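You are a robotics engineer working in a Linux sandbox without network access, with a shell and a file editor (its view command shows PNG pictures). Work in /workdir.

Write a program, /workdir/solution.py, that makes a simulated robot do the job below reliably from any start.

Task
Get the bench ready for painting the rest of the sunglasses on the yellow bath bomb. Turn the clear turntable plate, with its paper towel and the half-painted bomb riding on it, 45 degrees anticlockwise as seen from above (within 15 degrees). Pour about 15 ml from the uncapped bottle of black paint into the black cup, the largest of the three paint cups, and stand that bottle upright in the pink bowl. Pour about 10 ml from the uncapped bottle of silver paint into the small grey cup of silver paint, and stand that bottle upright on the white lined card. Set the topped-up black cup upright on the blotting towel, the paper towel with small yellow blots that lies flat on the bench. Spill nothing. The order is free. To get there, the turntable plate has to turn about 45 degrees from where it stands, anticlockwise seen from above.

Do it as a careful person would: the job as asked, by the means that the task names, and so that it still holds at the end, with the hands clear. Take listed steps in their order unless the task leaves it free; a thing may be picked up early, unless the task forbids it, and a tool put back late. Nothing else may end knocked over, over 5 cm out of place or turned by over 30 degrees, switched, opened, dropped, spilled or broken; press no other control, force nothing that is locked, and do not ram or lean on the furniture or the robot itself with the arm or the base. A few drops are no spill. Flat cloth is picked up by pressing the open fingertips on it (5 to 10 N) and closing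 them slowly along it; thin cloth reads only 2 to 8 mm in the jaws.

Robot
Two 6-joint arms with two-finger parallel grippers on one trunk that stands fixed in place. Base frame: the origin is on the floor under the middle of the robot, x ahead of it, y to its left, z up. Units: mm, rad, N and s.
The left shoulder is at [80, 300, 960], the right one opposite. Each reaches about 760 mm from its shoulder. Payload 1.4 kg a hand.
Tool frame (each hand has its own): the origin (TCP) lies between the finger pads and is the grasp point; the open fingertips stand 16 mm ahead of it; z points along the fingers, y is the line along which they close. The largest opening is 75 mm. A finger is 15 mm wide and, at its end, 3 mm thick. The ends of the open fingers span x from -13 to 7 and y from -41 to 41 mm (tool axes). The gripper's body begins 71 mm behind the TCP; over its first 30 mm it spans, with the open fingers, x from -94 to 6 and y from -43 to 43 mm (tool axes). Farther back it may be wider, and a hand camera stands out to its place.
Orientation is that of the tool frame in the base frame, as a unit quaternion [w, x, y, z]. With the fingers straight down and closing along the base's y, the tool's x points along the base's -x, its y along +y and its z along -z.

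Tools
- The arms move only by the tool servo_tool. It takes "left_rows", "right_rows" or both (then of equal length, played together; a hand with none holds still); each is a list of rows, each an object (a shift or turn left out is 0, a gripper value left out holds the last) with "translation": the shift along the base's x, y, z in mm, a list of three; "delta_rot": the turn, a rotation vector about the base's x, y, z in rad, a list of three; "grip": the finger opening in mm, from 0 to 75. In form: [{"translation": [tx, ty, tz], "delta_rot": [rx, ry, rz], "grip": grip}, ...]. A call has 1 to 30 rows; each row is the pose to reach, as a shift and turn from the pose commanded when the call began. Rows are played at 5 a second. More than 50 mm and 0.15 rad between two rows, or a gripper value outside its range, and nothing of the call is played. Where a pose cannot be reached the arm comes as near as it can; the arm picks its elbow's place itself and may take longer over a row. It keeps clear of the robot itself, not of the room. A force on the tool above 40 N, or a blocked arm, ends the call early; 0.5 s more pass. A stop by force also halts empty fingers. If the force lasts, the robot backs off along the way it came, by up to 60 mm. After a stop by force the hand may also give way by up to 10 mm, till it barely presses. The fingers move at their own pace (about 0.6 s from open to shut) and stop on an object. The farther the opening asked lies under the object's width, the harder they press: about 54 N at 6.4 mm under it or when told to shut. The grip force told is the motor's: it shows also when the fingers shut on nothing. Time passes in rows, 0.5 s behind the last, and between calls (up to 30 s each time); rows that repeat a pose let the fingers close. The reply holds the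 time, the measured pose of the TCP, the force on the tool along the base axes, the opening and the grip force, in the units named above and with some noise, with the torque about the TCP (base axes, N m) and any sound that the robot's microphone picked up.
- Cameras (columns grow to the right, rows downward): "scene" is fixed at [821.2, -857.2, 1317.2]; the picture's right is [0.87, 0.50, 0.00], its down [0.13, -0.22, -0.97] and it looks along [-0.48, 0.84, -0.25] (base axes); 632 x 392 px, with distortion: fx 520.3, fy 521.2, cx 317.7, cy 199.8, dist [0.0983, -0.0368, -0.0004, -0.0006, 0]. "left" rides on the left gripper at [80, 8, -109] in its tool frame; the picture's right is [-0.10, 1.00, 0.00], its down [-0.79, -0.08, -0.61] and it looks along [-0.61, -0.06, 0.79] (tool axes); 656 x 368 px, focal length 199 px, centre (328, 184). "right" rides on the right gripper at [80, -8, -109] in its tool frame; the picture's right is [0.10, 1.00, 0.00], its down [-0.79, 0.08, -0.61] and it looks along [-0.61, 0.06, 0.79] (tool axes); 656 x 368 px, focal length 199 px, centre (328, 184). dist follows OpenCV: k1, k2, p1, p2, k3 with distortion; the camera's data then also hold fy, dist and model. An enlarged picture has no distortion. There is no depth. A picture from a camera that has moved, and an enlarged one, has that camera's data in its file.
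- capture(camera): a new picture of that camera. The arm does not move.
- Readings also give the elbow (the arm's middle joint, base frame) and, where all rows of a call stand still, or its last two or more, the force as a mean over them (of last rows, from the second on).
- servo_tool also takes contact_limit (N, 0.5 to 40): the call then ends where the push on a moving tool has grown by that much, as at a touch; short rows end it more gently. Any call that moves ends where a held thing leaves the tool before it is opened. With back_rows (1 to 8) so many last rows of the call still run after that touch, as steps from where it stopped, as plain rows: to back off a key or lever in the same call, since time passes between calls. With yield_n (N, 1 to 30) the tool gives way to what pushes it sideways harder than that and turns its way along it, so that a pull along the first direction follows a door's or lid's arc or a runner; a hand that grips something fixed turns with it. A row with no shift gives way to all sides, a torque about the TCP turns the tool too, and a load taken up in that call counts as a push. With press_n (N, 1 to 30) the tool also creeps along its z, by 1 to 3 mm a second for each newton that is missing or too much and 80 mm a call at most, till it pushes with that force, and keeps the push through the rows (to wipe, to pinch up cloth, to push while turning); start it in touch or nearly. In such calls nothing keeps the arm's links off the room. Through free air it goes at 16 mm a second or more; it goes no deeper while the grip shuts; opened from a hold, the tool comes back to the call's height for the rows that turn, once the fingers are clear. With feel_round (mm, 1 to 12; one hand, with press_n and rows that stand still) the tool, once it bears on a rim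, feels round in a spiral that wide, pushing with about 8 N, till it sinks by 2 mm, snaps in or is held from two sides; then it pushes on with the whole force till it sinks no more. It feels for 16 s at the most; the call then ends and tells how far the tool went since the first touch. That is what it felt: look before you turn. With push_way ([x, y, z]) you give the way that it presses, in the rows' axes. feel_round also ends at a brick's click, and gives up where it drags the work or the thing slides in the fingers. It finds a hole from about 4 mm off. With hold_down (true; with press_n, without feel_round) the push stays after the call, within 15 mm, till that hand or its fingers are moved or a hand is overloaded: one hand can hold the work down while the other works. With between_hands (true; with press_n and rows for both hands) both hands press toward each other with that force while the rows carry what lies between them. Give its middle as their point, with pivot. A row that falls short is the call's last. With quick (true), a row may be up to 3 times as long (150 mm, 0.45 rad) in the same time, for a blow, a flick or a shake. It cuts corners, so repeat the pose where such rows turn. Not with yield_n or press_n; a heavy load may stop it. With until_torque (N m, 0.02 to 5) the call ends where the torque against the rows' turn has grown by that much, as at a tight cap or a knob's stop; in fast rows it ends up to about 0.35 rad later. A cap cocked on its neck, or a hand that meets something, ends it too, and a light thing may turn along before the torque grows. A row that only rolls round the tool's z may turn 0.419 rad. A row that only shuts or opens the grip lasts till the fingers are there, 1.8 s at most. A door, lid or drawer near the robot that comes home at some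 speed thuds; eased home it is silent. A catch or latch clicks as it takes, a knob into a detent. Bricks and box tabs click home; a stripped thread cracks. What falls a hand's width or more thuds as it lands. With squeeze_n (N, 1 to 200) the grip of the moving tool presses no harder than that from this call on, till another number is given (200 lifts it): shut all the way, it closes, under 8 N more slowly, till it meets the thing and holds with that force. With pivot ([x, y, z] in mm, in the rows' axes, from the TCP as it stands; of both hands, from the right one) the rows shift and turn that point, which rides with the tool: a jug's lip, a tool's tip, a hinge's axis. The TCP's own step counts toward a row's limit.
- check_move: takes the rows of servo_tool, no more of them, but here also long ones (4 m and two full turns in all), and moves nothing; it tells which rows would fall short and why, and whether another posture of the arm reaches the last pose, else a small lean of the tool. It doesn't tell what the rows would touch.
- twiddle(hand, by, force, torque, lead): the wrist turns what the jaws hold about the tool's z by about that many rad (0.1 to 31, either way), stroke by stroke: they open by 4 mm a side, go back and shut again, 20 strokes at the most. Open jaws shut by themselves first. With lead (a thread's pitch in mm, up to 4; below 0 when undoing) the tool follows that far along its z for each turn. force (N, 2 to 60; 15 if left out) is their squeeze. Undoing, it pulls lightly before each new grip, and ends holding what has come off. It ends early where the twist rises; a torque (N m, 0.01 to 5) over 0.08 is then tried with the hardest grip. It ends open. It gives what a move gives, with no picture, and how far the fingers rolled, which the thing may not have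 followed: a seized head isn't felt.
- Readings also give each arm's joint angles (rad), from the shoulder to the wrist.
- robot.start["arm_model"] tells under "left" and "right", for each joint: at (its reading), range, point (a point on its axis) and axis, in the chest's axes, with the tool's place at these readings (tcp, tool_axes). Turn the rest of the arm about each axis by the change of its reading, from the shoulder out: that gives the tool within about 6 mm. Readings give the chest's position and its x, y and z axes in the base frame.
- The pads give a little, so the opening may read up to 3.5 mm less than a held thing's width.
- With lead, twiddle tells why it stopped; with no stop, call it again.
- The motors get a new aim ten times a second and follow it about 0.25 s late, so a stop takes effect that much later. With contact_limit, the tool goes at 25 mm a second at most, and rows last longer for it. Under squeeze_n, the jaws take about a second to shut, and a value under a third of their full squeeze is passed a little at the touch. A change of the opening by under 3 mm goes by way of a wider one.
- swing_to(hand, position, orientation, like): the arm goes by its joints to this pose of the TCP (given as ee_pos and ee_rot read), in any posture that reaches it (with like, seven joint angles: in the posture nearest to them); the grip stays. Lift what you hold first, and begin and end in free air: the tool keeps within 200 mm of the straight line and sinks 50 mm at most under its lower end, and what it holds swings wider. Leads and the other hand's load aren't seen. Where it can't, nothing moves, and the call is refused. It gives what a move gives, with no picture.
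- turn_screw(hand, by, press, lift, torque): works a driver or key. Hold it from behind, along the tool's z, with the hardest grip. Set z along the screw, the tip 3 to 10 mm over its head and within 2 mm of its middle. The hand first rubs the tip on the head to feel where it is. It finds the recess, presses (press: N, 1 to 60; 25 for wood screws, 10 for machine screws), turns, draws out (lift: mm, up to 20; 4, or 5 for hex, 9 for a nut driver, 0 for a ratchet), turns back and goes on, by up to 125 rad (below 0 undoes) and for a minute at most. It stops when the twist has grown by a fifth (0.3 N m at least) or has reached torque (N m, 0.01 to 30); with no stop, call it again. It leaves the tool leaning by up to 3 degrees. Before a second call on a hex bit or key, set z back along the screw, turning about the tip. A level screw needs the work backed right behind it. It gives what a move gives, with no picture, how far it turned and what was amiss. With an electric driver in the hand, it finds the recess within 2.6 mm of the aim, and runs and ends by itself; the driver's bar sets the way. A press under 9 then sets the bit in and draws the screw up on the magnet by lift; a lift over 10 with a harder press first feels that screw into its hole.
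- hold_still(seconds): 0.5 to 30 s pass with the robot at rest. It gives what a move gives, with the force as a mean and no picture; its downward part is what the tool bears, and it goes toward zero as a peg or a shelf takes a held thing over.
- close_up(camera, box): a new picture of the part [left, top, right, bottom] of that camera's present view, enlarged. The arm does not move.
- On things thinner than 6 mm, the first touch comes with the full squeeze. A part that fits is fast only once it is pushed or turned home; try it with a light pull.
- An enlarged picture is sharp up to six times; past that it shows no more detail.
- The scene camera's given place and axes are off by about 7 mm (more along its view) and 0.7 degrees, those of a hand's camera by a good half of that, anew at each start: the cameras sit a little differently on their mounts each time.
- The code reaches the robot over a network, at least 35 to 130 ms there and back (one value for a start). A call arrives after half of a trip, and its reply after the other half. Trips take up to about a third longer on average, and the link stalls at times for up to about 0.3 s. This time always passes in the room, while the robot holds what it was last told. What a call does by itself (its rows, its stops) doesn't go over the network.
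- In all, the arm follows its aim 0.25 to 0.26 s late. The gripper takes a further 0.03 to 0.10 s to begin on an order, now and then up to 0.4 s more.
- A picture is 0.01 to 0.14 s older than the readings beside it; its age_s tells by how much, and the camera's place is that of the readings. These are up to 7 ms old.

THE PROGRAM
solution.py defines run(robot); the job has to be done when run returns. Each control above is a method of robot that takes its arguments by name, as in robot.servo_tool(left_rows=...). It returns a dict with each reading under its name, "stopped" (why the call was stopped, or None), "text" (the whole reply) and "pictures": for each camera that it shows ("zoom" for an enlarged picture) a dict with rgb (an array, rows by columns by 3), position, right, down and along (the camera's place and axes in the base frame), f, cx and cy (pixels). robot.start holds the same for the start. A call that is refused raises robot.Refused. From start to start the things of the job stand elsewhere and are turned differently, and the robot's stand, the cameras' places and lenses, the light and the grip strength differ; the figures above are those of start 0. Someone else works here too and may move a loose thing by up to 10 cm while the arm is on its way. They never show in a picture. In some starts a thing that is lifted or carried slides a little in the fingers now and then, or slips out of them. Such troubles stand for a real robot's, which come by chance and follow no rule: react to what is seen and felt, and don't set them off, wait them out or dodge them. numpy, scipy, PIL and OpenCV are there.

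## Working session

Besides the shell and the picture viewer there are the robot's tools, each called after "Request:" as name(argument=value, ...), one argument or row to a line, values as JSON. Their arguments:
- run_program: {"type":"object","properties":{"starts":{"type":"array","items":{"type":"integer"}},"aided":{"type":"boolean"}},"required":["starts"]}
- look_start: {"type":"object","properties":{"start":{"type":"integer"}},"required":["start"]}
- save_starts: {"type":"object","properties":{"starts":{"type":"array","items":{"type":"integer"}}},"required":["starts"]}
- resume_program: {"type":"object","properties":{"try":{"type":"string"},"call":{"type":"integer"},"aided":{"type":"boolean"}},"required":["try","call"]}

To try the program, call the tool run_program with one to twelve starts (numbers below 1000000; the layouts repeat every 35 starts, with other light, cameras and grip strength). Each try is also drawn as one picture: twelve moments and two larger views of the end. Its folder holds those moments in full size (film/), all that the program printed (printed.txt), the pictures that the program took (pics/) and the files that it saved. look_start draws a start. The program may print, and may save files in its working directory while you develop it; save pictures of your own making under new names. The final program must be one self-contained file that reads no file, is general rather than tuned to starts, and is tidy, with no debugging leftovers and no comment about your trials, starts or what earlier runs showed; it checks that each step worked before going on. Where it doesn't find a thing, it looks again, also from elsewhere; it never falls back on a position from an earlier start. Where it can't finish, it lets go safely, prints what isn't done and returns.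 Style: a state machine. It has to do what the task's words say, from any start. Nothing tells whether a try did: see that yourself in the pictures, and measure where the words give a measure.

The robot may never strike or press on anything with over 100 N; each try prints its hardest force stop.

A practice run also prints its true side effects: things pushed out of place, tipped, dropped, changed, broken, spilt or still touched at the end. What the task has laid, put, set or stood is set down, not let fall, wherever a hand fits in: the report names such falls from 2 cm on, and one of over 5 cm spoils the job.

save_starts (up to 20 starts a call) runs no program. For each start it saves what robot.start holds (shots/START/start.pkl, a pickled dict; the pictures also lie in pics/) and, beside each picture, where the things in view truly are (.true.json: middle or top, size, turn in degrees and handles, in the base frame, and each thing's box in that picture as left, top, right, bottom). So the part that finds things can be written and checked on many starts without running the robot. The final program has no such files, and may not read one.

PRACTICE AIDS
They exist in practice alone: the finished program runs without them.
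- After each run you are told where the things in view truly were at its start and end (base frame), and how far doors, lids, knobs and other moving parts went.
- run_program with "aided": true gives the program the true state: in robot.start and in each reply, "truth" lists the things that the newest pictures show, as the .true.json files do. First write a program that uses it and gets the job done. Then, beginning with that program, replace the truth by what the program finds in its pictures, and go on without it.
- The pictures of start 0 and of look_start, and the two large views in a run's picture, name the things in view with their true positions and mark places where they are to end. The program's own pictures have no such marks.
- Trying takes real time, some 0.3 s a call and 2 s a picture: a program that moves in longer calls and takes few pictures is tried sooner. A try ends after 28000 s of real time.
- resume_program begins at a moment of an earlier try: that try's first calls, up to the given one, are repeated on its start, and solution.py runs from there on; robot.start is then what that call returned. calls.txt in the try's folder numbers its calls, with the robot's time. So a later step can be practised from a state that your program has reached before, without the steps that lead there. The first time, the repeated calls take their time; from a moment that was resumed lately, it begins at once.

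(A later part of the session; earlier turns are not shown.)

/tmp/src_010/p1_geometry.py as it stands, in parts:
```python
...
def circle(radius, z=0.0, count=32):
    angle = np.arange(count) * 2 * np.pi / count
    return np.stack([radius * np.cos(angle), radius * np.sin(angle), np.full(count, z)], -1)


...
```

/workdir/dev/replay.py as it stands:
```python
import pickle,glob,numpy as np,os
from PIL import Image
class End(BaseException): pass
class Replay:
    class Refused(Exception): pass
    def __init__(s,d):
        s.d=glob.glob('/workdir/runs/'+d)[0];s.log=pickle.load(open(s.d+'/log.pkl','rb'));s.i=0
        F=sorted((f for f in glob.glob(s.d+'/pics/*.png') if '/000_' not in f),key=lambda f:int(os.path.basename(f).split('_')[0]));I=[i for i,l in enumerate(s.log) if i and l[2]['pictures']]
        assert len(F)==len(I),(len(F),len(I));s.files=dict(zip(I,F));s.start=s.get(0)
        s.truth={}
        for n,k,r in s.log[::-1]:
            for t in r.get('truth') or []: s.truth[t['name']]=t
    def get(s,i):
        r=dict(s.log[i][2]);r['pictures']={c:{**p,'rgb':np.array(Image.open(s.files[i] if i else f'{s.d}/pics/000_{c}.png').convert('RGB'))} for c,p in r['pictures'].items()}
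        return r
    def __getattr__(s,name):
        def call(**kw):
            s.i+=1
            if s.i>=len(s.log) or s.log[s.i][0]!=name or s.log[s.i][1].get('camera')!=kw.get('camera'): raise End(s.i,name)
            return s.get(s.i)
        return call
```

```bash
cd /workdir && cat dev/trace.py dev/sl.py dev/ld.py dev/ed.py dev/pt.py; ls runs/011_start2; cat runs/011_start2/printed.txt | head -40
```

```text
# ---- dev tracing
np.set_printoptions(precision=1,suppress=True,linewidth=220)
_TR=[];_D=[]
_TN={'turntable':'turntable plate','blotting towel':'blotting paper towel','pink bowl':'pink weighing bowl','card':'batch card','black cup':'black paint cup','silver cup':'silver paint cup','black bottle':'black paint bottle','silver bottle':'silver paint bottle'}
def _t(*a):
    c=[l[2]['clock'] for l in ROBOT.log[-8:] if 'clock' in l[2]]
    _TR.append('%d %s '%(len(ROBOT.log)-1,c[-1] if c else '')+' '.join('%.2f'%x if isinstance(x,(float,np.floating)) else str(x) for x in a))
def _tru(name):
    t=ROBOT.__dict__.get('truth',{}).get(_TN.get(name))
    return '' if not t else 'TRUE %s %s'%(t['centre'],t.get('now',t.get('tilt')))
def _wrap(owner,name,after,before=None):
    f=owner[name] if isinstance(owner,dict) else getattr(owner,name)
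    def g(*a,**k):
        b=before(*a,**k) if before else None
        r=f(*a,**k)
        if after: after(r,*a,**k) if b is None else after(r,b,*a,**k)
        return r
    owner.__setitem__(name,g) if isinstance(owner,dict) else setattr(owner,name,g)
def _keep(tag,B,arm,v):
    _D.append(dict(tag=tag,call=len(ROBOT.log)-1,hand=arm and arm.hand,f=v.f,centre=v.centre,pose=v.pose,expected=v.expected,located=v.located,bench_tone=v.bench_tone,free=np.packbits(v.free>.99),
      tool=arm and arm.pose,hold=arm and arm.hold,load=arm and arm.load and arm.load.name,width=arm and arm.width,mount=arm and arm.mount,things={n:t.pose.copy() for n,t in B.things.items()},held=[a.load.name for a in B.arms if a.load],truth=dict(ROBOT.__dict__.get('truth',{}))))
def _view(v,B,arm=None):
    _keep('view',B,arm,v)
    _t('view',arm and arm.hand,v.located,step_between(v.expected,v.pose)/[1,1,1,DEG,DEG,DEG],{t.name:round(float(s),2) for t in B.standing() for s in [bare_share(t,v)] if s>.1 and v.located} or '',
       *(['held',carry(arm.pose@arm.hold,[[0,0,arm.load.shape.height/2]])[0],lean(arm.pose@arm.hold)/DEG,_tru(arm.load.name),'w',arm.width] if arm and arm.load else []))
_wrap(Bench,'view',_view)
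_wrap(Bench,'close_up',lambda v,B,arm,*a:_keep('close',B,arm,v))
_G=globals()
_wrap(_G,'search',lambda r,*a,**k:_t('  search',r[0][:2,3],yaw(r[0])/DEG,r[1]))
_wrap(_G,'refine',lambda r,*a,**k:_t('  refine',r[0][:2,3],yaw(r[0])/DEG,r[1]))
_wrap(_G,'fit_edges',lambda r,s,v,p,sp,*a:_t('  edges','held' if sp is HELD else 'stand',step_between(np.eye(4),np.linalg.inv(p)@r[0])/[1,1,1,DEG,DEG,DEG],r[1]))
_wrap(_G,'paint_level',lambda r,c,*a:_t('  level',r,'ml',millilitres(c,r or 0)))
_wrap(Dose,'note',lambda r,d,x:(_t('DOSE',d.cup.name,d.poured,'at',d.last_tilt/DEG,'next',d.next_tilt/DEG),d.poured and print('dose',round(d.poured,1),round(d.last_tilt/DEG,1),end='; ')))
def _moved(r,a,*P,pace=STEADY):
    _t('  move',pace[0],step_between(a.pose,P[-1])/[1,1,1,DEG,DEG,DEG],'sag',(a.sag*1e3).round().astype(int))
_wrap(Arm,'move',_moved)
_M=[]
_wrap(Arm,'send',lambda r,a,*x,**k:_M.append((len(ROBOT.log)-1,a.hand,a.pose,a.hold if a.load else None,a.load and a.load.name)))
_wrap(Arm,'settle',lambda r,b,a,g,**k:_t('  settle',b[0]/[1,1,1,DEG,DEG,DEG],'->',step_between(a.pose,g)/[1,1,1,DEG,DEG,DEG]),lambda a,g,**k:[step_between(a.pose,g)])
_wrap(Arm,'grip',lambda r,a,o,**k:_t('  grip',o,'w',a.width,'f',a.link.reply[a.hand+'_gripper_force'],'z',a.pose[2,3]))
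_wrap(Bench,'inspect',lambda r,B,a,t,*x:_t('INSPECTED',t.name,t.place,yaw(t.pose)/DEG,_tru(t.name)))
_wrap(Bench,'go',lambda r,B,a,q:_t('  went',a.hand,a.pose[:3,3],np.round(q,2).tolist()))
for _s in State:
    _wrap(Job,_s.name.lower(),None,lambda j,_s=_s:_t('==',_s.name,j.errand and j.errand.thing.name))
_wrap(Job,'after',None,lambda j,t,*a:_t('!!',repr(t)))
def run(robot):
    j=Job(robot)
    try: j.run()
    finally:
        import pickle
        open('trace.txt','w').write('\n'.join(_TR)+'\n')
        B=j.bench;pickle.dump((_D,B.map and B.map.texture,B.planner and B.planner.clutter<0,[(a.base,a.usual_offset,a.mount) for a in B.arms],_M),open('D.pkl','wb'))
        print('clock',B.link.reply['clock'],'pics',len(_D))
exec(open('/workdir/dev/ld.py').read())
TN={'black cup':'black paint cup','black bottle':'black paint bottle','silver bottle':'silver paint bottle'}
for run in sys.argv[1:]:
    L=pickle.load(open(f'runs/{run}/log.pkl','rb'));D=pickle.load(open(f'runs/{run}/D.pkl','rb'))[0];h=None;print('\n',run,end='')
    for d in D:
        if d['tag']!='view': continue
        if not d['held']: h=None
        if not d['load']: continue
        t={t['name']:t for t in L[d['call']][2]['truth']}.get(TN[d['load']])
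        if not t: continue
        new=h is None
        if new: h=d['hold'];print('\n ',d['load'],end=': ')
        p=d['tool']@h;c=carry(p,[[0,0,SH[d['load']].height/2]])[0]
        if new: g=t['centre']-c
        e=(t['centre']-c-g)@p[:3,:3];print('%d:%d,%d,%d'%(d['call'],round(e[0]),round(e[2]),round(t['tilt']-lean(p)/DEG)),end=' ')
import sys,time,pickle,glob,os
sys.path[:0]=['/workdir/dev']
exec(''.join(open(f).read() for f in sorted(glob.glob('/workdir/src/p[1-9]*.py'))))
from show import sheet
from PIL import Image
from replay import Replay
np.set_printoptions(precision=1,suppress=True,linewidth=200)
SH={n:s for n,s,_ in SOUGHT}
def load(run,want=lambda d:True):
    R=Replay(run);D=pickle.load(open(R.d+'/D.pkl','rb'))[0]
    for d in D:
        if not want(d): continue
        p=list(R.get(d['call'])['pictures'].values())[0];v=View(p,d['pose'])
        for k in d:
            if k!='free': setattr(v,k,d[k])
        v.free=np.unpackbits(d['free'])[:v.free.size].reshape(v.free.shape).astype('f4');v.W={n:Thing(n,SH[n],p) for n,p in d['things'].items()};v.run=run
        yield v
import os;os.chdir('/workdir/src')
def F(f): import glob;return glob.glob(f+'*')[0]
def sub(f,a,b,n=1):
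    f=F(f);s=open(f).read();assert s.count(a)>=1,(f,a);open(f,'w').write(s.replace(a,b) if n==0 else s.replace(a,b,n))
def between(f,a,z,b):
    f=F(f);s=open(f).read();i=s.index(a);j=s.index(z,i) if z else len(s);open(f,'w').write(s[:i]+b+s[j:])
exec(open('/workdir/dev/ld.py').read())
for run in sys.argv[1:]:
    L=pickle.load(open(f'runs/{run}/log.pkl','rb'));D={d['call']:d for d in pickle.load(open(f'runs/{run}/D.pkl','rb'))[0]};print(run);P0=None
    for i,(n,k,r) in enumerate(L[:60]):
        if i not in D or i<36: continue
        T={t['name']:t for t in r.get('truth') or []};d=D[i];p=T.get('turntable plate');w=T.get('sprayed paper towel');b=T.get('half-painted bath bomb')
        if P0 is None: P0=d['things']['turntable'];print('  survey',P0[:2,3],yaw(P0)/DEG)
        if not p: continue
        F=np.linalg.inv(shift(*p['pivot'][:2],900)@turn('z',(31+p['now'])*DEG));t=np.linalg.inv(P0@turn('z',p['now']*DEG))@d['tool']
        print(' ',i,p['now'],p['pivot'],w and carry(F,w['own_corners']).round().astype(int).tolist(),b and carry(F,[b['centre']])[0],'tip',carry(t,[[1,0,14]])[0],'z',t[:3,2].round(2).tolist(),'x',t[:3,0].round(2).tolist())
D.pkl
calls.txt
film
film.png
log.pkl
pics
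printed.txt
solution.py
trace.txt
POUR: the silver bottle has slid in the fingers
PUT_BACK: the silver bottle has slid in the fingers
POUR: the silver bottle has slid in the fingers
dose 7.0 84.8; dose 8.1 85.7; dose 12.1 86.1; dose 11.7 86.5; dose 13.7 87.3; PICK: the black cup has slid in the fingers
PUT_BACK: there is no room to set down the black cup
PUT_BACK: there is no room to set down the black cup
PUT_BACK: there is no room to set down the black cup
PUT_BACK: there is no room to set down the black cup
PUT_BACK: there is no room to set down the black cup
PUT_BACK: there is no room to set down the black cup
PUT_BACK: there is no room to set down the black cup
PUT_BACK: there is no room to set down the black cup
PUT_BACK: there is no room to set down the black cup
PUT_BACK: there is no room to set down the black cup
PUT_BACK: there is no room to set down the black cup
PUT_BACK: there is no room to set down the black cup
FINISH: there is no room to set down the black cup
Not done: the black cup does not stand on the blotting towel.
clock 590.6 pics 178
real s 1767 cpu 102
```

```bash
cd /workdir && for s in 2 3 5 6 7 9 11 12 26 28; do echo "--- $s"; grep -v "no room to set down the black cup" runs/011_start$s/printed.txt | cut -c1-220; done; OMP_NUM_THREADS=1 python3 dev/sl.py 011_start2 011_start5 011_start7 011_start26 011_start3 011_start11
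```

```text
--- 2
POUR: the silver bottle has slid in the fingers
PUT_BACK: the silver bottle has slid in the fingers
POUR: the silver bottle has slid in the fingers
dose 7.0 84.8; dose 8.1 85.7; dose 12.1 86.1; dose 11.7 86.5; dose 13.7 87.3; PICK: the black cup has slid in the fingers
Not done: the black cup does not stand on the blotting towel.
clock 590.6 pics 178
real s 1767 cpu 102
--- 3
dose 4.3 84.4; dose 7.8 85.7; dose 9.1 86.5; dose 10.6 86.5; POUR: the black bottle has slid in the fingers
dose 10.4 86.5; POUR: the black bottle has slid in the fingers
PUT_BACK: the black bottle has slid in the fingers
PUT_BACK: the black bottle has slid in the fingers
dose 10.6 86.5; POUR: the black bottle has slid in the fingers
dose 10.4 86.5; dose 14.1 87.9; The bench is ready for painting.
clock 724.9 pics 225
real s 2183 cpu 111
--- 5
dose 7.2 84.9; dose 9.5 85.7; dose 10.4 86.1; POUR: the black bottle has slid in the fingers
PUT_BACK: the black bottle has slid in the fingers
PUT_BACK: the black bottle was not found standing
PICK: the black bottle was not found standing
PICK: the black bottle was not found standing
PICK: the black bottle was not found standing
PICK: the black bottle was not found standing
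PICK: the black bottle does not show before the fingers
RECOVER: the black bottle was not found standing
Not done: the black cup has had 10 of 15 ml; the black bottle does not stand on the pink bowl; the black cup does not stand on the blotting towel.
clock 517.8 pics 172
real s 1584 cpu 95
--- 6
CHOOSE: the other lid does not show where it was
dose 7.7 85.1; dose 11.0 85.9; dose 11.7 86.4; dose 12.6 87.1; POUR: the other lid does not show where it was
dose 12.6 87.1; dose 14.8 88.0; The bench is ready for painting.
clock 477.6 pics 137
real s 1559 cpu 73
--- 7
dose 5.5 85.1; dose 11.3 86.4; PICK: the black bottle has slid in the fingers
dose 9.0 86.7; POUR: the black bottle has slid in the fingers
dose 10.7 86.7; POUR: the black bottle has slid in the fingers
POUR: there is no room to pour into the black cup
dose 10.0 86.7; dose 13.4 88.0; dose 19.2 88.3; The bench is ready for painting.
clock 638.2 pics 187
real s 1897 cpu 93
--- 9
TURN: the plate has turned by 27 degrees
TURN: the plate has turned by 27 degrees
dose 1.7 85.1; dose 8.3 86.1; dose 11.3 86.8; dose 11.3 86.3; dose 12.6 87.4; dose 15.5 88.5; TURN: the plate has turned by 26 degrees
TURN: the plate has turned by 26 degrees
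TURN: the plate has turned by 26 degrees
TURN: the plate has turned by 26 degrees
Not done: the plate has turned by 26 degrees.
clock 744.9 pics 175
real s 2675 cpu 99
--- 11
TURN: the plate has turned by 36 degrees
TURN: the plate has turned by 36 degrees
dose 8.1 84.7; POUR: the silver bottle has slid in the fingers
dose 8.1 84.7; POUR: the silver bottle has slid in the fingers
dose 8.1 84.7; dose 9.8 85.5; dose 12.2 86.5; POUR: the black bottle has slid in the fingers
dose 12.2 86.5; dose 12.8 87.4; dose 15.3 88.1; TURN: the plate has turned by 36 degrees
TURN: the plate has turned by 36 degrees
TURN: the plate has turned by 34 degrees
TURN: the plate has turned by 36 degrees
Not done: the plate has turned by 36 degrees.
clock 793.3 pics 209
real s 2401 cpu 115
--- 12
dose 7.5 85.0; dose 8.6 85.6; dose 12.5 86.6; dose 11.3 86.4; dose 12.4 87.3; dose 15.1 88.2; The bench is ready for painting.
clock 503.8 pics 135
real s 1627 cpu 71
--- 26
dose 2.6 84.5; dose 7.8 85.8; POUR: the silver bottle has slid in the fingers
PUT_BACK: the silver bottle has slid in the fingers
dose 8.0 85.8; dose 8.0 86.3; POUR: the silver bottle has slid in the fingers
PUT_BACK: the silver bottle has slid in the fingers
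dose 7.8 86.3; dose 13.4 87.1; dose 11.3 86.3; dose 14.4 87.4; The bench is ready for painting.
clock 609.2 pics 181
real s 2023 cpu 92
--- 28
dose 8.5 84.8; dose 11.5 85.5; dose 10.8 86.1; dose 13.7 87.4; dose 14.4 87.7; The bench is ready for painting.
clock 460.9 pics 127
real s 1512 cpu 67

 011_start2
  silver bottle: 86:0,0,-1 87:0,0,0 91:0,0,-1 94:1,1,0 97:-4,-2,-3 102:-1,-2,-3 110:-1,0,-8 116:-1,0,-8 119:-2,0,-9 
  silver bottle: 152:0,0,0 153:0,0,0 157:0,0,0 160:2,1,-1 163:2,4,-2 168:-1,6,-3 175:-1,0,-2 178:-1,1,-3 
  silver bottle: 208:0,0,0 209:0,0,0 213:0,-1,0 216:1,1,1 219:1,3,0 224:-1,5,0 234:1,1,0 237:1,3,0 242:-1,5,0 253:1,1,1 256:1,4,0 261:-1,5,0 272:1,1,0 275:0,0,0 280:1,-1,0 283:1,-1,0 
  black bottle: 315:0,0,0 316:0,0,0 320:1,-1,-1 323:1,0,0 326:-1,0,0 331:0,1,0 342:0,0,0 345:0,0,0 350:0,1,1 362:1,1,0 365:2,0,-1 370:0,0,0 373:0,0,0 
  black cup: 408:0,0,0 409:0,0,0 
 011_start5
  silver bottle: 83:0,0,0 84:0,0,0 88:-1,-1,0 91:0,1,0 94:0,5,1 100:-5,6,0 111:-1,2,0 114:0,5,0 119:-5,7,0 130:0,1,1 133:-4,2,0 138:3,-1,1 141:3,0,0 
  black bottle: 173:0,0,0 174:0,0,0 178:0,0,0 181:1,0,0 184:3,1,0 189:3,3,0 200:1,0,0 203:3,1,0 208:2,4,1 215:1,0,0 221:0,0,0 224:1,1,0 
 011_start7
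  silver bottle: 83:0,0,0 84:0,0,0 88:0,-1,0 91:0,0,0 94:-5,-5,1 99:-3,-6,0 109:0,0,0 112:-5,-4,1 118:-3,-6,0 130:2,2,0 133:-2,1,0 138:0,-1,0 141:0,0,0 
  black bottle: 173:0,0,0 174:0,0,0 178:1,-6,0 182:-4,-8,-7 185:-2,-8,-6 190:1,-6,-5 202:-4,-9,-6 205:-1,-8,-6 210:1,-7,-6 217:1,-5,-6 220:2,-5,-6 
  black bottle: 251:0,0,0 252:1,0,0 256:-1,-1,0 259:-5,-1,-3 262:-3,-1,-3 267:-3,-1,-3 274:-1,0,-3 277:-1,0,-3 
  black bottle: 306:0,0,0 307:0,0,0 311:0,0,0 314:-4,-2,0 317:-2,-2,0 322:-1,-2,0 334:-4,-2,1 337:-1,-2,1 342:-1,-2,0 355:-4,-3,1 358:3,1,0 363:1,-1,0 366:1,-1,0 
  black cup: 398:0,0,0 399:0,0,0 403:0,0,-1 406:3,-1,1 411:3,0,0 414:3,1,0 
 011_start26
  silver bottle: 81:0,0,0 82:0,0,0 86:0,-1,0 89:-1,0,-4 92:-4,-3,-4 97:-3,-3,-4 108:-1,-1,-4 111:-4,-3,-4 116:-4,-3,-4 127:-1,-1,-4 130:-5,-2,-4 135:-3,-3,-4 143:-2,-1,5 147:-1,-1,-6 150:-5,-3,-7 155:-4,-3,-7 166:-2,0,-7 169:-5,-3,-6 174:-4,-3,-8 181:-3,-1,-8 187:-2,-1,-8 190:-3,0,-8 
  silver bottle: 224:0,0,-1 225:0,0,-1 229:-1,0,0 232:-1,0,0 235:-5,-2,0 240:-4,-3,0 251:-1,0,0 254:2,1,0 259:-1,-1,0 262:-1,0,0 
  black bottle: 295:0,0,0 296:0,0,0 300:0,0,0 303:2,2,0 306:-3,0,0 311:-3,-1,0 322:1,2,1 325:-3,-1,0 330:-3,-1,0 342:1,2,0 345:4,2,1 350:2,0,0 353:2,0,0 
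  black cup: 385:0,0,0 386:0,0,0 390:0,0,-1 393:1,0,0 398:-2,1,-1 401:-2,0,0 
 011_start3
  silver bottle: 82:0,0,0 83:0,0,0 87:0,-1,0 90:-5,-2,0 93:1,2,0 98:-1,4,-1 108:-4,-2,0 111:1,2,0 116:-1,5,0 127:-5,-1,0 130:1,2,-1 135:-1,5,0 146:-5,-2,0 149:8,3,0 154:4,-2,0 157:3,-1,0 
  black bottle: 192:0,0,0 193:0,0,0 197:0,-1,0 200:0,0,0 203:-3,-3,0 208:-3,-3,0 219:0,1,1 222:-3,-2,0 227:-3,-4,0 234:0,1,0 237:0,1,0 
  black bottle: 267:0,0,0 268:0,0,0 272:0,0,0 275:1,1,0 278:-3,-3,0 283:-1,-3,0 290:0,0,0 296:0,2,0 302:0,0,0 305:0,2,0 
  black bottle: 335:0,0,0 336:0,0,0 340:1,0,0 343:0,1,1 346:-5,-3,0 351:-5,-5,1 358:0,2,1 361:0,1,0 
  black bottle: 391:0,0,-1 392:0,0,-1 396:0,0,-1 399:4,1,0 402:8,6,0 407:5,10,-1 419:3,1,0 422:1,0,0 427:5,-1,-1 430:4,-1,0 
  black cup: 465:0,0,-1 466:0,0,-1 470:0,0,0 473:-6,-1,0 478:1,0,1 481:1,0,0 
 011_start11
  silver bottle: 111:0,0,0 112:0,0,0 116:0,-1,0 119:0,0,1 122:-4,-2,0 127:-2,-1,0 138:-1,0,0 141:-3,-2,1 146:-2,-2,0 152:1,0,1 155:1,1,1 159:-1,0,0 162:-4,-2,0 167:-2,-2,0 178:-1,0,0 181:0,2,0 186:0,-1,0 189:0,-1,0 
  black bottle: 219:0,0,0 220:0,0,0 224:0,1,1 227:-1,0,0 230:-4,-1,0 235:-3,-2,0 246:-1,1,0 249:-4,-2,0 254:-3,-2,1 261:-1,1,-1 264:-1,1,-1 
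  black bottle: 295:0,0,0 296:0,0,0 300:0,0,0 303:0,0,0 306:-2,-1,0 311:-1,-1,0 322:0,0,0 325:-2,-2,0 330:0,-1,-1 342:0,0,0 345:2,1,-1 350:1,-1,0 353:2,-1,0 
  black cup: 383:0,0,0 384:0,0,0 388:0,0,0 391:0,0,0 396:-1,1,0 399:0,1,-2 
```

```bash
cd /workdir && grep -n -B9 -A1 "has slid" runs/011_start5/trace.txt | cut -c1-200; echo; grep -n -B3  "has slid" runs/011_start3/trace.txt | cut -c1-200
```

```text
200-203 313.4 view left True [ 2.6  1.3 -0.4  0.1 -0.1  0.2]  held [392.   11.1 996.3] 39.96 TRUE [385.0, 20.0, 998.0] 40 w 36.00
201-204 313.4   edges held [-1.5 -0.6  0.4 -0.2  0.8  0. ] 0.94
202-204 313.4   settle [-2.2 -2.4 -1.6 -0.   0.  -0.2] -> [-2.2 -2.4 -1.6 -0.   0.  -0.2]
203-205 317.5   move 90.00 [ 0.7 -0.9  1.4 -0.2  0.4  0.2] sag [ 2  4 -6  0 -6  4]
204-206 317.5 view None True [-0.1  0.1  0.2  0.  -0.   0. ] 
205-207 317.5 view right True [ 0.1 -0.1 -0.1  0.  -0.1 -0.1] 
206-208 317.5 view left True [-1.9 -0.3 -0.5  0.1 -0.2 -0.2]  held [380.2   0.4 959.1] 74.39 TRUE [375.0, 10.0, 962.0] 75 w 36.00
207-209 317.5   edges held [ 16.6   0.5   7.5   0.4 -10.8   0. ] 0.66
208-210 322.4   move 90.00 [ 0.3 -0.8  1.7 -0.1 -0.5 -0.5] sag [ 0  2 -6 -3 -4  0]
209:210 322.4 !! Moved('the black bottle has slid in the fingers')
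210-210 322.4 == RECOVER black bottle
211-211 323.6   grip 0.00 w 36.00 f 54.10 z 989.18
212-211 323.6 == PUT_BACK black bottle
213-212 329.2   went left [ 519.8  198.1 1014.6] [-0.12, 0.34, -0.14, -0.86, -0.39, -0.43]
214-213 329.2 view None True [ 0.2  0.  -0.2 -0.   0.  -0. ] 
215-214 329.2 view right True [-0.2 -0.1 -0.3  0.  -0.   0. ] 
216-215 329.2 view left True [-0.8 -0.1 -0.1 -0.   0.3  0. ]  held [ 525.8  192.8 1025.8] 0.29 TRUE [506.0, 212.0, 1021.0] 11 w 36.00
217-216 329.2   edges held [ 17.7   0.2  10.5  -0.3 -11.5  -0. ] 0.90
218:216 329.2 !! Moved('the black bottle has slid in the fingers')
219-216 329.2 == RECOVER black bottle

224-227 353.5 view left True [-0.2 -1.7 -0.8 -0.3  0.1 -0.1]  held [545.5 309.4 960.5] 74.14 TRUE [537.0, 325.0, 962.0] 74 w 36.00
225-228 353.5   edges held [ 28.5  -0.7   8.7  -0.4 -16.6  -0.1] 0.67
226-229 358.6   move 90.00 [-0.7  0.5  5.5 -0.6 -0.6 -0.1] sag [  3 -11   5  -8   3   0]
227:229 358.6 !! Moved('the black bottle has slid in the fingers')
--
293-283 426.8 view left True [-0.1 -1.3 -1.1 -0.2  0.3 -0.3]  held [543.2 310.1 958.6] 74.62 TRUE [535.0, 325.0, 960.0] 75 w 36.30
294-284 426.8   edges held [ 15.8   0.    6.5   0.1 -10.6   0. ] 0.67
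295-285 432.1   move 90.00 [-0.2  1.2  3.8 -0.2 -0.7  0.3] sag [ 1 -9  7 -8  5  1]
296:285 432.1 !! Moved('the black bottle has slid in the fingers')
--
302-289 438.6 view right True [ 0.  -0.1 -0.1  0.  -0.   0. ] 
303-290 438.6 view left True [-3.  -0.1 -1.5  0.2  0.2  0.1]  held [ 425.1  406.7 1024.9] 0.54 TRUE [406.0, 418.0, 1020.0] 11 w 36.30
304-291 438.6   edges held [ 18.2   0.9  10.7   0.3 -11.9   0. ] 0.87
305:291 438.6 !! Moved('the black bottle has slid in the fingers')
--
311-295 444.6 view right True [-0.  -0.  -0.1  0.  -0.   0. ] 
312-296 444.6 view left True [ 0.2  0.1  0.1 -0.1 -0.3  0. ]  held [ 427.2  407.7 1026.1] 0.34 TRUE [399.0, 413.0, 1016.0] 22 w 36.30
313-297 444.6   edges held [ -5.9  -0.8 -10.1   0.3   4.7  -0. ] 0.75
314:297 444.6 !! Moved('the black bottle has slid in the fingers')
--
380-351 512.9 view left True [ 0.  -1.3 -1.4 -0.4  0.2 -0.1]  held [545.4 308.8 958. ] 74.46 TRUE [537.0, 324.0, 960.0] 75 w 36.00
381-352 512.9   edges held [ 24.4  -1.3   7.   -0.5 -16.5  -0.1] 0.64
382-353 518.2   move 90.00 [ 0.2  0.1  2.1 -0.4 -0.3  0.1] sag [ 2 -2 -8  1  0 -1]
383:353 518.2 !! Moved('the black bottle has slid in the fingers')
```

```bash
cd /workdir && for s in 2 7 11 26; do echo "-- $s"; grep -n -B3  "has slid" runs/011_start$s/trace.txt | grep -v "^--" | cut -c1-170 | grep -v "went\|move"; done; cat dev/h4.py
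```

```text
-- 2
89-102 146.0 view right True [ 0.3 -0.6 -1.8  0.2  0.4  0. ]  held [453.7  -7.4 952.2] 74.27 TRUE [449.0, -11.0, 956.0] 74 w 35.60
90-103 146.0   edges held [ 25.5   0.6  14.8  -0.3 -17.7  -0.1] 0.82
92:104 150.8 !! Moved('the silver bottle has slid in the fingers')
98-109 160.2 view left True [ 0.  -0.  -0.1 -0.   0.1  0. ] 
99-110 160.2 view right True [-2.   0.8  1.4 -0.1  0.1  0.3]  held [ 529.4 -215.6 1029.2] 0.68 TRUE [504.0, -222.0, 1021.0] 12 w 35.60
100-111 160.2   edges held [-1.8  0.8 -6.2  0.3  1.2 -0. ] 0.91
101:111 160.2 !! Moved('the silver bottle has slid in the fingers')
171-168 228.1 view right True [-1.1 -0.  -0.9 -0.1 -0.2  0.2]  held [368.7  75.6 953.2] 73.95 TRUE [362.0, 73.0, 956.0] 73 w 35.60
172-169 228.1   edges held [ 24.9  -0.    8.2   0.  -15.6   0. ] 0.79
174:170 233.0 !! Moved('the silver bottle has slid in the fingers')
439-408 565.1 view left True [ 0.1  0.5 -0.5  0.1  0.1  0. ]  held [503.7  52.7 918.9] 0.22 TRUE [499.0, 50.0, 918.0] 0 w 61.10
440-409 565.1 view left True [ 0.2  0.1 -0.1  0.  -0.   0. ]  held [503.4  52.8 917.9] 0.02 TRUE [499.0, 50.0, 918.0] 0 w 61.10
441-410 565.1   edges held [-8.6  0.7 13.1  1.2 -2.2  0. ] 0.59
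442:410 565.1 !! Moved('the black cup has slid in the fingers')
-- 7
171-178 268.1 view right True [-0.2 -0.2 -0.8 -0.  -0.1  0. ]  held [530.8 129.  957.7] 1.04 TRUE [522.0, 123.0, 952.0] 1 w 35.90
172-179 268.1   edges held [ 0.7  0.1 -5.2 -0.2 -1.5 -0. ] 0.93
173:179 268.1 !! Moved('the black bottle has slid in the fingers')
208-210 316.4 view right True [-1.2 -0.9 -0.2 -0.2 -0.2  0. ] {'other lid': 0.24} held [402.1   6.3 962.2] 74.34 TRUE [392.0, 4.0, 965.0] 74 w 35.60
209-211 316.4   edges held [ 23.4  -1.2   6.2  -0.1 -14.8  -0. ] 0.67
211:212 321.3 !! Moved('the black bottle has slid in the fingers')
278-267 391.9 view right True [-0.8 -0.8 -0.2 -0.1 -0.2 -0. ] {'other lid': 0.18} held [400.5   7.6 959.6] 74.05 TRUE [391.0, 5.0, 962.0] 73 w 35.60
279-268 391.9   edges held [ 19.   -1.    4.8  -0.5 -13.6  -0.1] 0.73
281:269 396.7 !! Moved('the black bottle has slid in the fingers')
-- 11
132-146 224.3 view right True [ 0.4  0.2 -2.1  0.2  0.3  0. ]  held [476.8 -69.9 947.6] 74.17 TRUE [475.0, -72.0, 950.0] 74 w 36.30
133-147 224.3   edges held [-2.8 -0.7  8.3 -0.6  0.8  0. ] 0.52
135:148 229.6 !! Moved('the silver bottle has slid in the fingers')
146-155 243.1 view right True [ 1.7 -0.2 -0.8 -0.1 -0.1  0. ]  held [413.2  11.7 989.3] 40.01 TRUE [408.0, 15.0, 983.0] 40 w 36.30
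147-156 243.1   edges held [ 0.7  0.6 -8.3  0.4 -0.7  0. ] 0.91
148:156 243.1 !! Moved('the silver bottle has slid in the fingers')
263-254 388.7 view left True [ 0.1 -1.4 -1.3 -0.2  0.2 -0.2]  held [476.8 136.1 960.6] 74.44 TRUE [476.0, 135.0, 963.0] 75 w 35.90
264-255 388.7   edges held [ 28.3  -1.2   8.6  -0.7 -17.6  -0.1] 0.64
266:256 393.5 !! Moved('the black bottle has slid in the fingers')
-- 26
121-135 205.3 view right True [-1.1 -0.3 -1.3  0.2  0.1 -0.1]  held [ 435.9 -489.2  954.3] 74.23 TRUE [443.0, -483.0, 958.0] 73 w 35.60
122-136 205.3   edges held [-11.3   0.3   6.    0.5   4.6  -0. ] 0.52
124:137 210.6 !! Moved('the silver bottle has slid in the fingers')
130-142 220.5 view left True [ 0.  0.  0. -0. -0.  0.] 
131-143 220.5 view right True [-1.6  2.  -0.1  0.1  0.3  0.3] {'other lid': 0.18} held [ 477.  -508.6 1026.7] 0.35 TRUE [486.0, -503.0, 1020.0] 7 w 35.60
132-144 220.5   edges held [11.  -0.4 -5.6 -0.4 -5.7 -0. ] 0.89
133:144 220.5 !! Moved('the silver bottle has slid in the fingers')
168-174 271.8 view right True [-0.8  0.7 -0.   0.2 -0.2  0.1]  held [ 436.5 -488.2  953. ] 74.16 TRUE [443.0, -481.0, 955.0] 72 w 35.60
169-175 271.8   edges held [ 17.7   2.3  12.1   0.8 -13.8   0.1] 0.50
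171:176 276.1 !! Moved('the silver bottle has slid in the fingers')
177-180 283.6 view left True [-0.  -0.1 -0.1 -0.  -0.   0. ] 
178-181 283.6 view right True [-0.9 -1.1  0.7  0.2  0.2  0. ]  held [ 476.2 -513.  1025.8] 0.51 TRUE [476.0, -497.0, 1017.0] 12 w 35.60
179-182 283.6   edges held [ 5.9 -0.5 -8.2 -0.  -3.  -0. ] 0.88
180:182 283.6 !! Moved('the silver bottle has slid in the fingers')
exec(open('/workdir/dev/ld.py').read())
mode=sys.argv[1]
for run in sys.argv[2:]:
    T=open(f'runs/{run}/trace.txt').read().split('\n');C={int(l.split()[0]) for l in T if 'edges '+mode in l}
    h=None;print('\n',run,end=' ')
    for v in load(run,lambda d:d['tag']=='close'):
        if not v.held: h=None
        if v.call not in C: continue
        if mode=='held':
            if h is None: h=v.hold;print('\n ',v.load,end=': ')
            p=v.tool@h;sh=SH[v.load];E=HANDLING[sh].edges;sp=HELD
        else:
            t=min([v.W[n] for n in ('black bottle','silver bottle','black cup')],key=lambda t:norm(v.project(carry(t.pose,[[0,0,t.shape.height/2]]))[0]-v.size/2));p=t.pose;sh=t.shape;E=side_edges;sp=STANDING
        pose,fit=fit_edges(E(sh,(np.linalg.inv(p)@v.pose)[:3,3]),v,p,sp)
        g=shift(0,0,.7*sh.height);c=step_between(np.eye(4),np.linalg.inv(p@g)@pose@g)
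        print('%d%s:%.0f,%.0f,%.0f(%d)'%(v.call,'T'*int(lean(p)>1),c[0],c[2] if mode=='held' else c[1],c[4]/DEG,fit*100),end=' ')
```

```bash
cd /workdir && cat dev/sh.py dev/show.py; python3 dev/sh.py 3 0.8 011_start5:204,209,216 011_start3:228,291,297 011_start2:103,111,169 011_start26:136,175,144
```

```text
exec(open('/workdir/dev/ld.py').read())
ims=[];lab=[]
for a in sys.argv[3:]:
    run,cs=a.split(':');R=Replay(run)
    for c in cs.split(','): ims.append(list(R.get(int(c))['pictures'].values())[0]['rgb']);lab.append(run[4:]+' '+c)
sheet(ims,int(sys.argv[1]),lab,float(sys.argv[2]))
import pickle,sys,numpy as np,cv2
from PIL import Image
def sheet(ims,cols,labels=None,scale=1,out='/workdir/v/a.png'):
    ims=[cv2.resize(np.ascontiguousarray(i),None,fx=scale,fy=scale,interpolation=cv2.INTER_AREA) for i in ims]
    h=max(i.shape[0] for i in ims);w=max(i.shape[1] for i in ims);ims=[np.pad(i,((0,h-i.shape[0]),(0,w-i.shape[1]),(0,0))) for i in ims]
    for i,l in zip(ims,labels or []): cv2.putText(i,str(l),(4,16),0,.5,(0,255,0),1)
    ims+=[ims[0]*0]*(-len(ims)%cols)
    Image.fromarray(np.vstack([np.hstack(ims[i:i+cols]) for i in range(0,len(ims),cols)])).save(out)
if __name__=='__main__':
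    D,W=pickle.load(open(f'/workdir/runs/{sys.argv[1]}/D.pkl','rb'))
    S=[d for d in D if d[0] in sys.argv[2].split(',')];sheet([d[2] for d in S],int(sys.argv[3]),[d[0] for d in S],float(sys.argv[4]))
```

View /workdir/v/a.png

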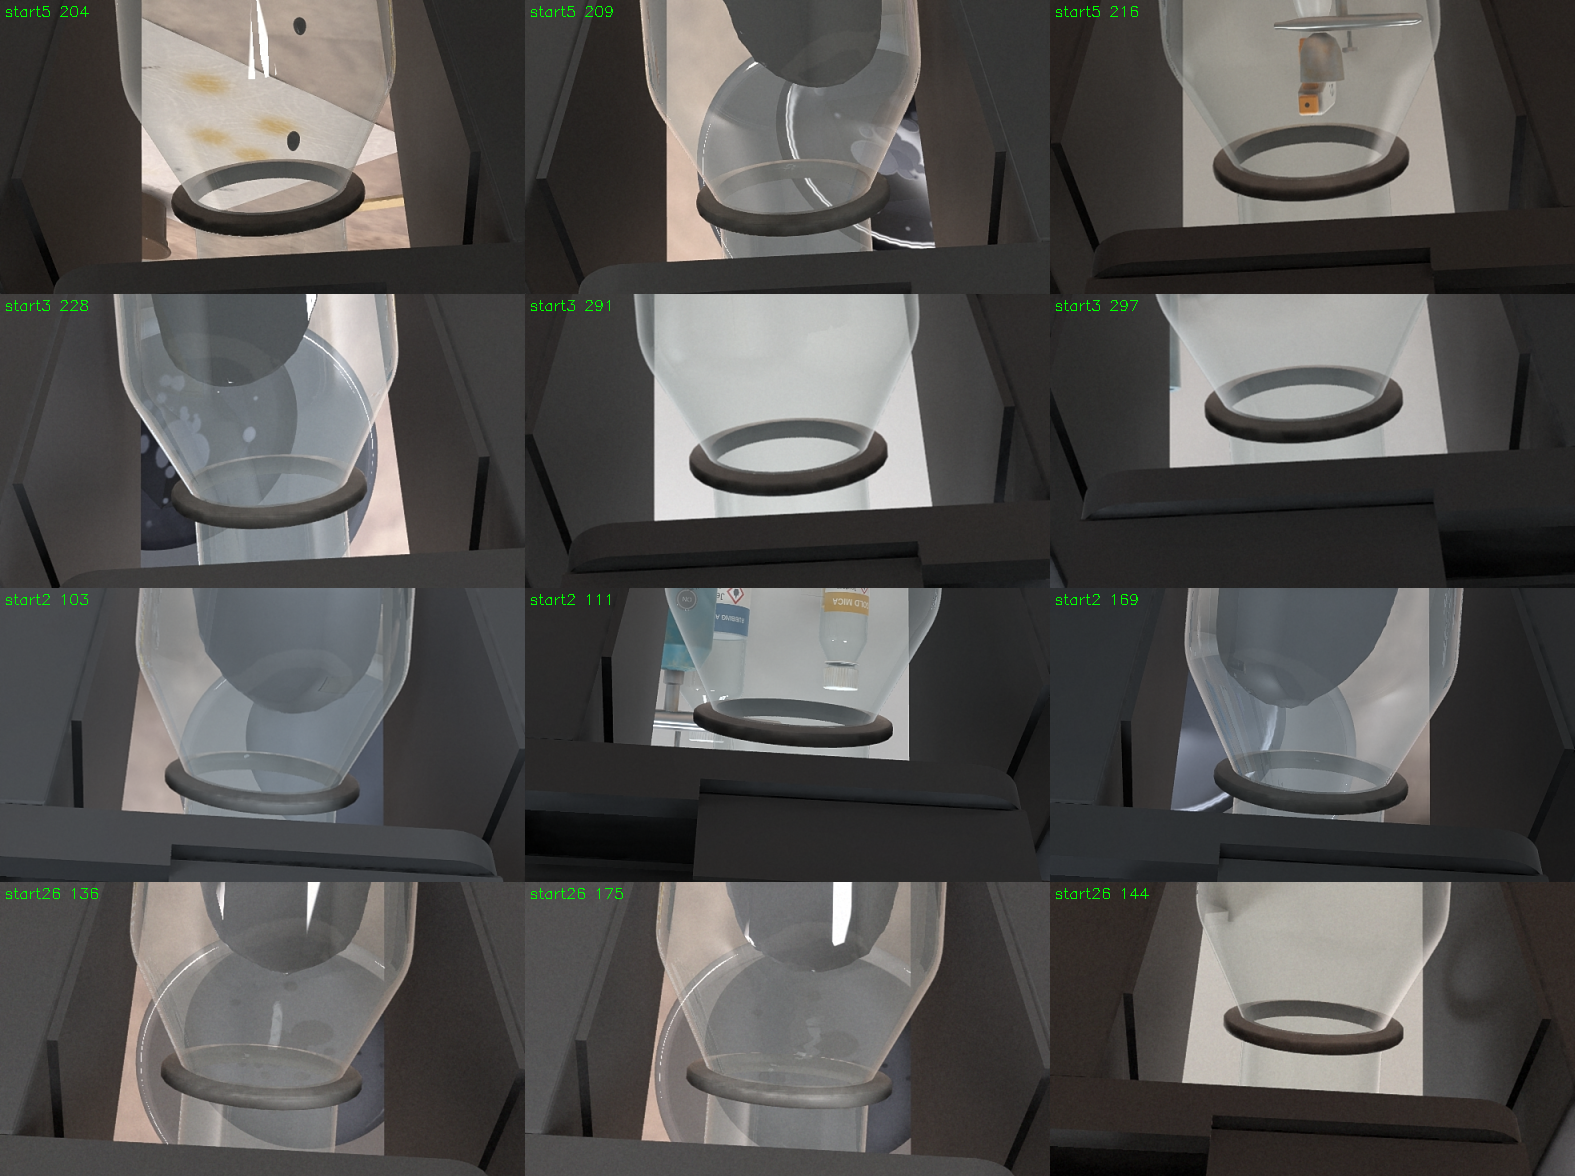

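```bash
cd /workdir && cat dev/po.py; awk '$1>=311 && $1<=356' runs/011_start7/trace.txt | grep "held\|DOSE\|move 60" | cut -c1-170; echo;  awk '$1>=229 && $1<=252' runs/011_start26/trace.txt | grep "held\|DOSE\|move 60" | cut -c1-170; echo; awk '$1>=213 && $1<=274' runs/011_start2/trace.txt | grep "held\|DOSE\|move 60" | cut -c1-170
```

```text
exec(open('/workdir/dev/ld.py').read())
TN={'black bottle':'black paint bottle','silver bottle':'silver paint bottle'}
for run in sys.argv[1:]:
    L=pickle.load(open(f'runs/{run}/log.pkl','rb'));D=pickle.load(open(f'runs/{run}/D.pkl','rb'))[0];h=None;print(run)
    for d in D:
        if not d['held']: h=None
        if d['tag']!='view' or d['load'] not in TN: continue
        if h is None: h=d['hold']
        p=d['tool']@h
        if lean(p)<75*DEG: continue
        t={t['name']:t for t in L[d['call']][2]['truth']}.get(TN[d['load']],{})
        print('  ',d['call'],d['load'],d['located'],'%.2f exp %.2f'%(lean(p)/DEG,lean(d['expected']@np.linalg.inv(d['mount'])@h)/DEG),t.get('tilt'),[L[c][2].get('clock') for c in range(d['call']-3,d['call']+2)])
311 450.9 view right True [-0.2 -0.1 -1.2 -0.2 -0.  -0.1]  held [446.4  48.7 962.6] 0.70 TRUE [439.0, 45.0, 963.0] 1 w 36.30
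312 450.9   edges held [ 0.5 -0.6 -0.5 -0.4 -0.4 -0. ] 0.94
314 457.3 view right True [-0.5  3.2  2.5  0.8 -0.3  0.4]  held [ 360.6 -133.7 1075.7] 20.16 TRUE [351.0, -135.0, 1075.0] 20 w 36.30
315 457.3 DOSE black cup 10.04 at 86.69 next 88.09
317 461.3 view right True [ 2.2 -0.4 -1.4 -0.2  0.1 -0.2] {'silver bottle': 0.41} held [411.9  -1.4 995.6] 40.08 TRUE [404.0, -4.0, 995.0] 40 w 36.30
318 461.3   edges held [-0.3 -0.2 -0.5 -0.1  0.1  0. ] 0.93
322 465.5 view right True [-1.2 -0.4 -0.2 -0.2 -0.3 -0. ] {'silver bottle': 0.24} held [401.1   6.2 960.7] 73.95 TRUE [393.0, 4.0, 961.0] 74 w 36.30
323 465.5   edges held [ 1.1 -0.9 -0.  -0.7 -0.4 -0. ] 0.76
330 478.7   move 60.00 [ 0.3 -0.1  0.4  0.2  0.  -0.2] sag [-2 -1  2 -8 10 -2]
334 490.8 view right True [-1.1  1.7  0.3  0.5  0.1  0.2]  held [ 360.6 -136.5 1071.4] 20.62 TRUE [351.0, -138.0, 1071.0] 21 w 36.30
335 490.8 DOSE black cup 13.37 at 88.04 next 88.52
337 494.8 view right True [ 2.8 -1.2 -0.8 -0.2 -0.  -0.2] {'silver bottle': 0.41} held [412.7  -3.2 993.7] 39.57 TRUE [405.0, -6.0, 993.0] 40 w 36.30
338 494.8   edges held [ 0.  -0.5 -0.6 -0.2 -0.1 -0. ] 0.92
342 499.1 view right True [-1.8 -0.2 -0.  -0.2 -0.2  0.1] {'silver bottle': 0.24} held [400.2   6.5 959.6] 74.37 TRUE [392.0, 4.0, 960.0] 74 w 36.30
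343 499.1   edges held [-0.2 -0.4 -1.2 -0.1 -1.1 -0. ] 0.71
351 513.8   move 60.00 [-0.7  0.8  0.1  0.1  0.1  0.2] sag [ 0  3 -7  0 12 -1]
355 526.0 view right True [-1.4  1.6  0.3  0.4  0.   0.3]  held [ 361.4 -138.9 1071.4] 20.46 TRUE [353.0, -140.0, 1071.0] 22 w 36.30
356 526.0 DOSE black cup 19.20 at 88.32 next 87.09

229 339.8 view right True [ 0.4 -0.  -0.6 -0.1  0.1 -0.2]  held [ 463.4 -503.8  963.8] 0.34 TRUE [470.0, -492.0, 964.0] 1 w 36.00
230 339.8   edges held [-1.1  1.1  0.7  0.2  0.4 -0. ] 0.90
232 344.9 view right True [ 1.7 -2.2  1.4 -0.5  0.  -0. ]  held [ 411.  -548.8 1074.3] 19.79 TRUE [416.0, -540.0, 1075.0] 20 w 36.00
233 344.9 DOSE silver cup 7.81 at 86.26 next 86.91
235 350.0 view right True [-2.2 -1.  -1.2 -0.1  0.1 -0.3]  held [ 439.2 -482.5  983.8] 39.90 TRUE [444.0, -476.0, 986.0] 40 w 36.00
236 350.0   edges held [-3.   0.1  0.  -0.3  0.1  0. ] 0.92
240 354.0 view right True [-0.4  1.  -1.   0.3 -0.2  0.1]  held [ 436.6 -487.6  953.8] 74.42 TRUE [442.0, -480.0, 957.0] 75 w 36.00
241 354.0   edges held [-3.6 -0.3 -0.3 -0.6 -0.2 -0. ] 0.77
247 365.1   move 60.00 [-1.1 -0.4 -1.3  0.1 -0.  -0.1] sag [  3   1  -2  -2 -12  -3]
251 378.6 view right True [ 1.  -0.3  0.8 -0.1  0.3  0.3]  held [ 407.1 -547.4 1067.9] 20.59 TRUE [416.0, -539.0, 1068.0] 21 w 36.00
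252 378.6 DOSE silver cup 13.37 at 87.13 next 86.14

213 285.5 view right True [ 0.3 -0.2 -0.2  0.  -0.1 -0. ]  held [ 488.1 -229.   964.3] 0.22 TRUE [478.0, -230.0, 964.0] 0 w 35.60
214 285.5   edges held [-1.1  0.5  0.1  0.1  0.3 -0. ] 0.94
216 289.9 view right True [ 1.5 -0.2  0.4 -0.1 -0.  -0.1]  held [ 393.7  -79.4 1067.3] 19.54 TRUE [385.0, -81.0, 1068.0] 20 w 35.60
217 289.9 DOSE silver cup 0.00 at 0.00 next 84.84
219 293.9 view right True [ 1.6  0.7 -0.8 -0.1 -0.1 -0.1]  held [380.   69.9 986.2] 39.82 TRUE [373.0, 69.0, 988.0] 40 w 35.60
220 293.9   edges held [-1.7  0.8  0.   0.3  0.4 -0. ] 0.89
224 297.9 view right True [-1.  -0.2 -0.3 -0.1 -0.2  0.2]  held [369.9  76.5 951.2] 74.34 TRUE [364.0, 74.0, 954.0] 74 w 35.60
225 297.9   edges held [-0.8  0.9  0.2  0.3  0.2 -0. ] 0.81
230 307.4   move 60.00 [ 0.2 -0.3 -0.3  0.1  0.1  0. ] sag [-4  3 -3 -1 15  1]
234 319.4 view right True [-2.4  1.1  0.1  0.3  0.3  0.2]  held [ 388.9  -74.5 1063.3] 20.56 TRUE [380.0, -76.0, 1064.0] 21 w 35.60
235 319.4 DOSE silver cup 7.02 at 84.81 next 85.69
237 323.4 view right True [ 3.9 -0.4 -1.5 -0.2 -0.1 -0.3]  held [381.1  66.4 985. ] 39.55 TRUE [374.0, 65.0, 987.0] 40 w 35.60
238 323.4   edges held [-1.8  0.8 -0.   0.3  0.4 -0. ] 0.88
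242 327.4 view right True [-1.3 -0.2  0.2 -0.  -0.4  0.2]  held [368.3  75.3 954.1] 74.33 TRUE [363.0, 73.0, 957.0] 74 w 35.60
243 327.4   edges held [-1.3 -0.   0.  -0.3  0.2  0. ] 0.78
249 338.4   move 60.00 [ 0.4 -0.4 -0.7 -0.2  0.1 -0. ] sag [-3  1  1 -7 13 -2]
253 350.4 view right True [-2.7  1.3  0.   0.3  0.3  0.3]  held [ 387.5  -75.1 1061.9] 20.50 TRUE [379.0, -76.0, 1063.0] 21 w 35.60
254 350.4 DOSE silver cup 8.13 at 85.72 next 86.27
256 354.3 view right True [ 4.2 -0.7 -1.5 -0.2 -0.1 -0.4]  held [382.5  67.6 982.9] 39.78 TRUE [376.0, 66.0, 985.0] 40 w 35.60
257 354.3   edges held [-1.8  0.8 -0.1  0.3  0.4 -0. ] 0.90
261 358.4 view right True [-1.2 -0.3  0.3  0.  -0.3  0.2]  held [368.4  75.9 954.6] 74.02 TRUE [363.0, 74.0, 957.0] 74 w 35.60
262 358.4   edges held [ 0.1  0.1  0.5 -0.2  0.3  0. ] 0.78
268 369.4   move 60.00 [ 0.4 -0.3 -0.1  0.2  0.1 -0.1] sag [-3  4 -1 -4 16  1]
272 381.3 view right True [-2.1  0.9  0.1  0.1  0.3  0.2]  held [ 389.7  -74.3 1060.3] 21.02 TRUE [381.0, -76.0, 1061.0] 21 w 35.60
273 381.3 DOSE silver cup 12.14 at 86.09 next 85.46
```

```bash
cd /workdir && cat dev/po2.py dev/u5.py; python3 - <<'E'
import glob,re,numpy as np,cv2
im=np.full((700,1300,3),255,np.uint8)
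rng=np.random.default_rng(1)
for k,cup in enumerate(('silver','black')):
    X=lambda t:int(650*k+30+(t-83)*100); Y=lambda m:int(680-m*33)
    for t in range(83,90): cv2.line(im,(X(t),0),(X(t),680),(220,220,220));cv2.putText(im,str(t),(X(t),695),0,.4,(0,0,0))
    for m in range(0,21,2): cv2.line(im,(X(83),Y(m)),(X(89),Y(m)),(220,220,220));cv2.putText(im,str(m),(X(83)-20,Y(m)),0,.4,(0,0,0))
    for f in sorted(glob.glob('runs/01[01]*/trace.txt')):
        P=[(float(l.split()[7]),float(l.split()[5])) for l in open(f) if 'DOSE '+cup in l]
        P=[p for p in P if p[0]>0];c=[int(x) for x in rng.integers(0,200,3)]
        for a,b in zip(P,P[1:]): cv2.line(im,(X(a[0]),Y(a[1])),(X(b[0]),Y(b[1])),c,1,16)
        for a in P: cv2.circle(im,(X(a[0]),Y(a[1])),4,c,-1)
        if P: cv2.putText(im,f.split('start')[1].split('/')[0],(X(P[-1][0])+5,Y(P[-1][1])),0,.45,c)
cv2.imwrite('v/a.png',im)
E
```

```text
exec(open('/workdir/dev/ld.py').read())
import re
TN={'black bottle':'black paint bottle','silver bottle':'silver paint bottle'}
for rd in sorted(sum((glob.glob('runs/'+a) for a in sys.argv[2:]),[])):
    L=pickle.load(open(f'{rd}/log.pkl','rb'));P=pickle.load(open(f'{rd}/D.pkl','rb'));M=P[4];T=open(rd+'/trace.txt').read().split('\n')
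    E=[(m[0],'%.1f/%s'%(lean(m[2]@m[3])/DEG,{t['name']:t for t in L[m[0]][2].get('truth') or []}.get(TN[m[4]],{}).get('tilt',''))) for m in M if m[4] and m[4]==sys.argv[1]+' bottle' and lean(m[2]@m[3])>80*DEG]
    E+=[(d['call'],'v%.1f'%(lean(d['tool']@d['hold'])/DEG)) for d in P[0] if d['load']==sys.argv[1]+' bottle' and lean(d['tool']@d['hold'])>80*DEG]
    C={d['call']:lean(d['tool']@d['hold'])/DEG for d in P[0] if d['load']==sys.argv[1]+' bottle'}
    E+=[(int(l.split()[0]),'=> %s |'%l.split()[5]) for l in T if 'DOSE '+sys.argv[1] in l]
    E+=[(int(l.split()[0]),'(%s)'%re.search(r'\[(.*?)\]',l).group(1).split()[4]) for l in T if 'edges held' in l and int(l.split()[0]) in C]
    print(rd[9:],' '.join(e for _,e in sorted(E)))
exec(open('/workdir/dev/ld.py').read())
ims=[];lab=[]
for a in sys.argv[1:]:
    run,cs=a.split(':');cs=[int(c) for c in cs.split(',')];h=None
    for v in load(run,lambda d:d['call'] in cs and d['tag']=='close'):
        h=v.hold if h is None else h;held=v.tool@h;eye=(np.linalg.inv(held)@v.pose)[:3,3]
        H=np.arange(60,-2,-0.125);a=np.arctan2(eye[1],eye[0])+np.linspace(-1.4,1.4,200)
        P=carry(held,np.stack(np.broadcast_arrays(17.8*np.cos(a),17.8*np.sin(a),H[:,None]),-1))
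        im=(255*(v.at_points(v.rgb,P)/255.)**.7).astype('u1')
        for z in range(0,60,5): y=int((60-z)*8);im[y,:8]=(255,0,0);cv2.putText(im,str(z),(10,y+4),0,.35,(255,0,0))
        ims.append(im);lab.append('%s:%d'%(run[9:],v.call))
sheet(ims,len(ims),lab,1.0)
```

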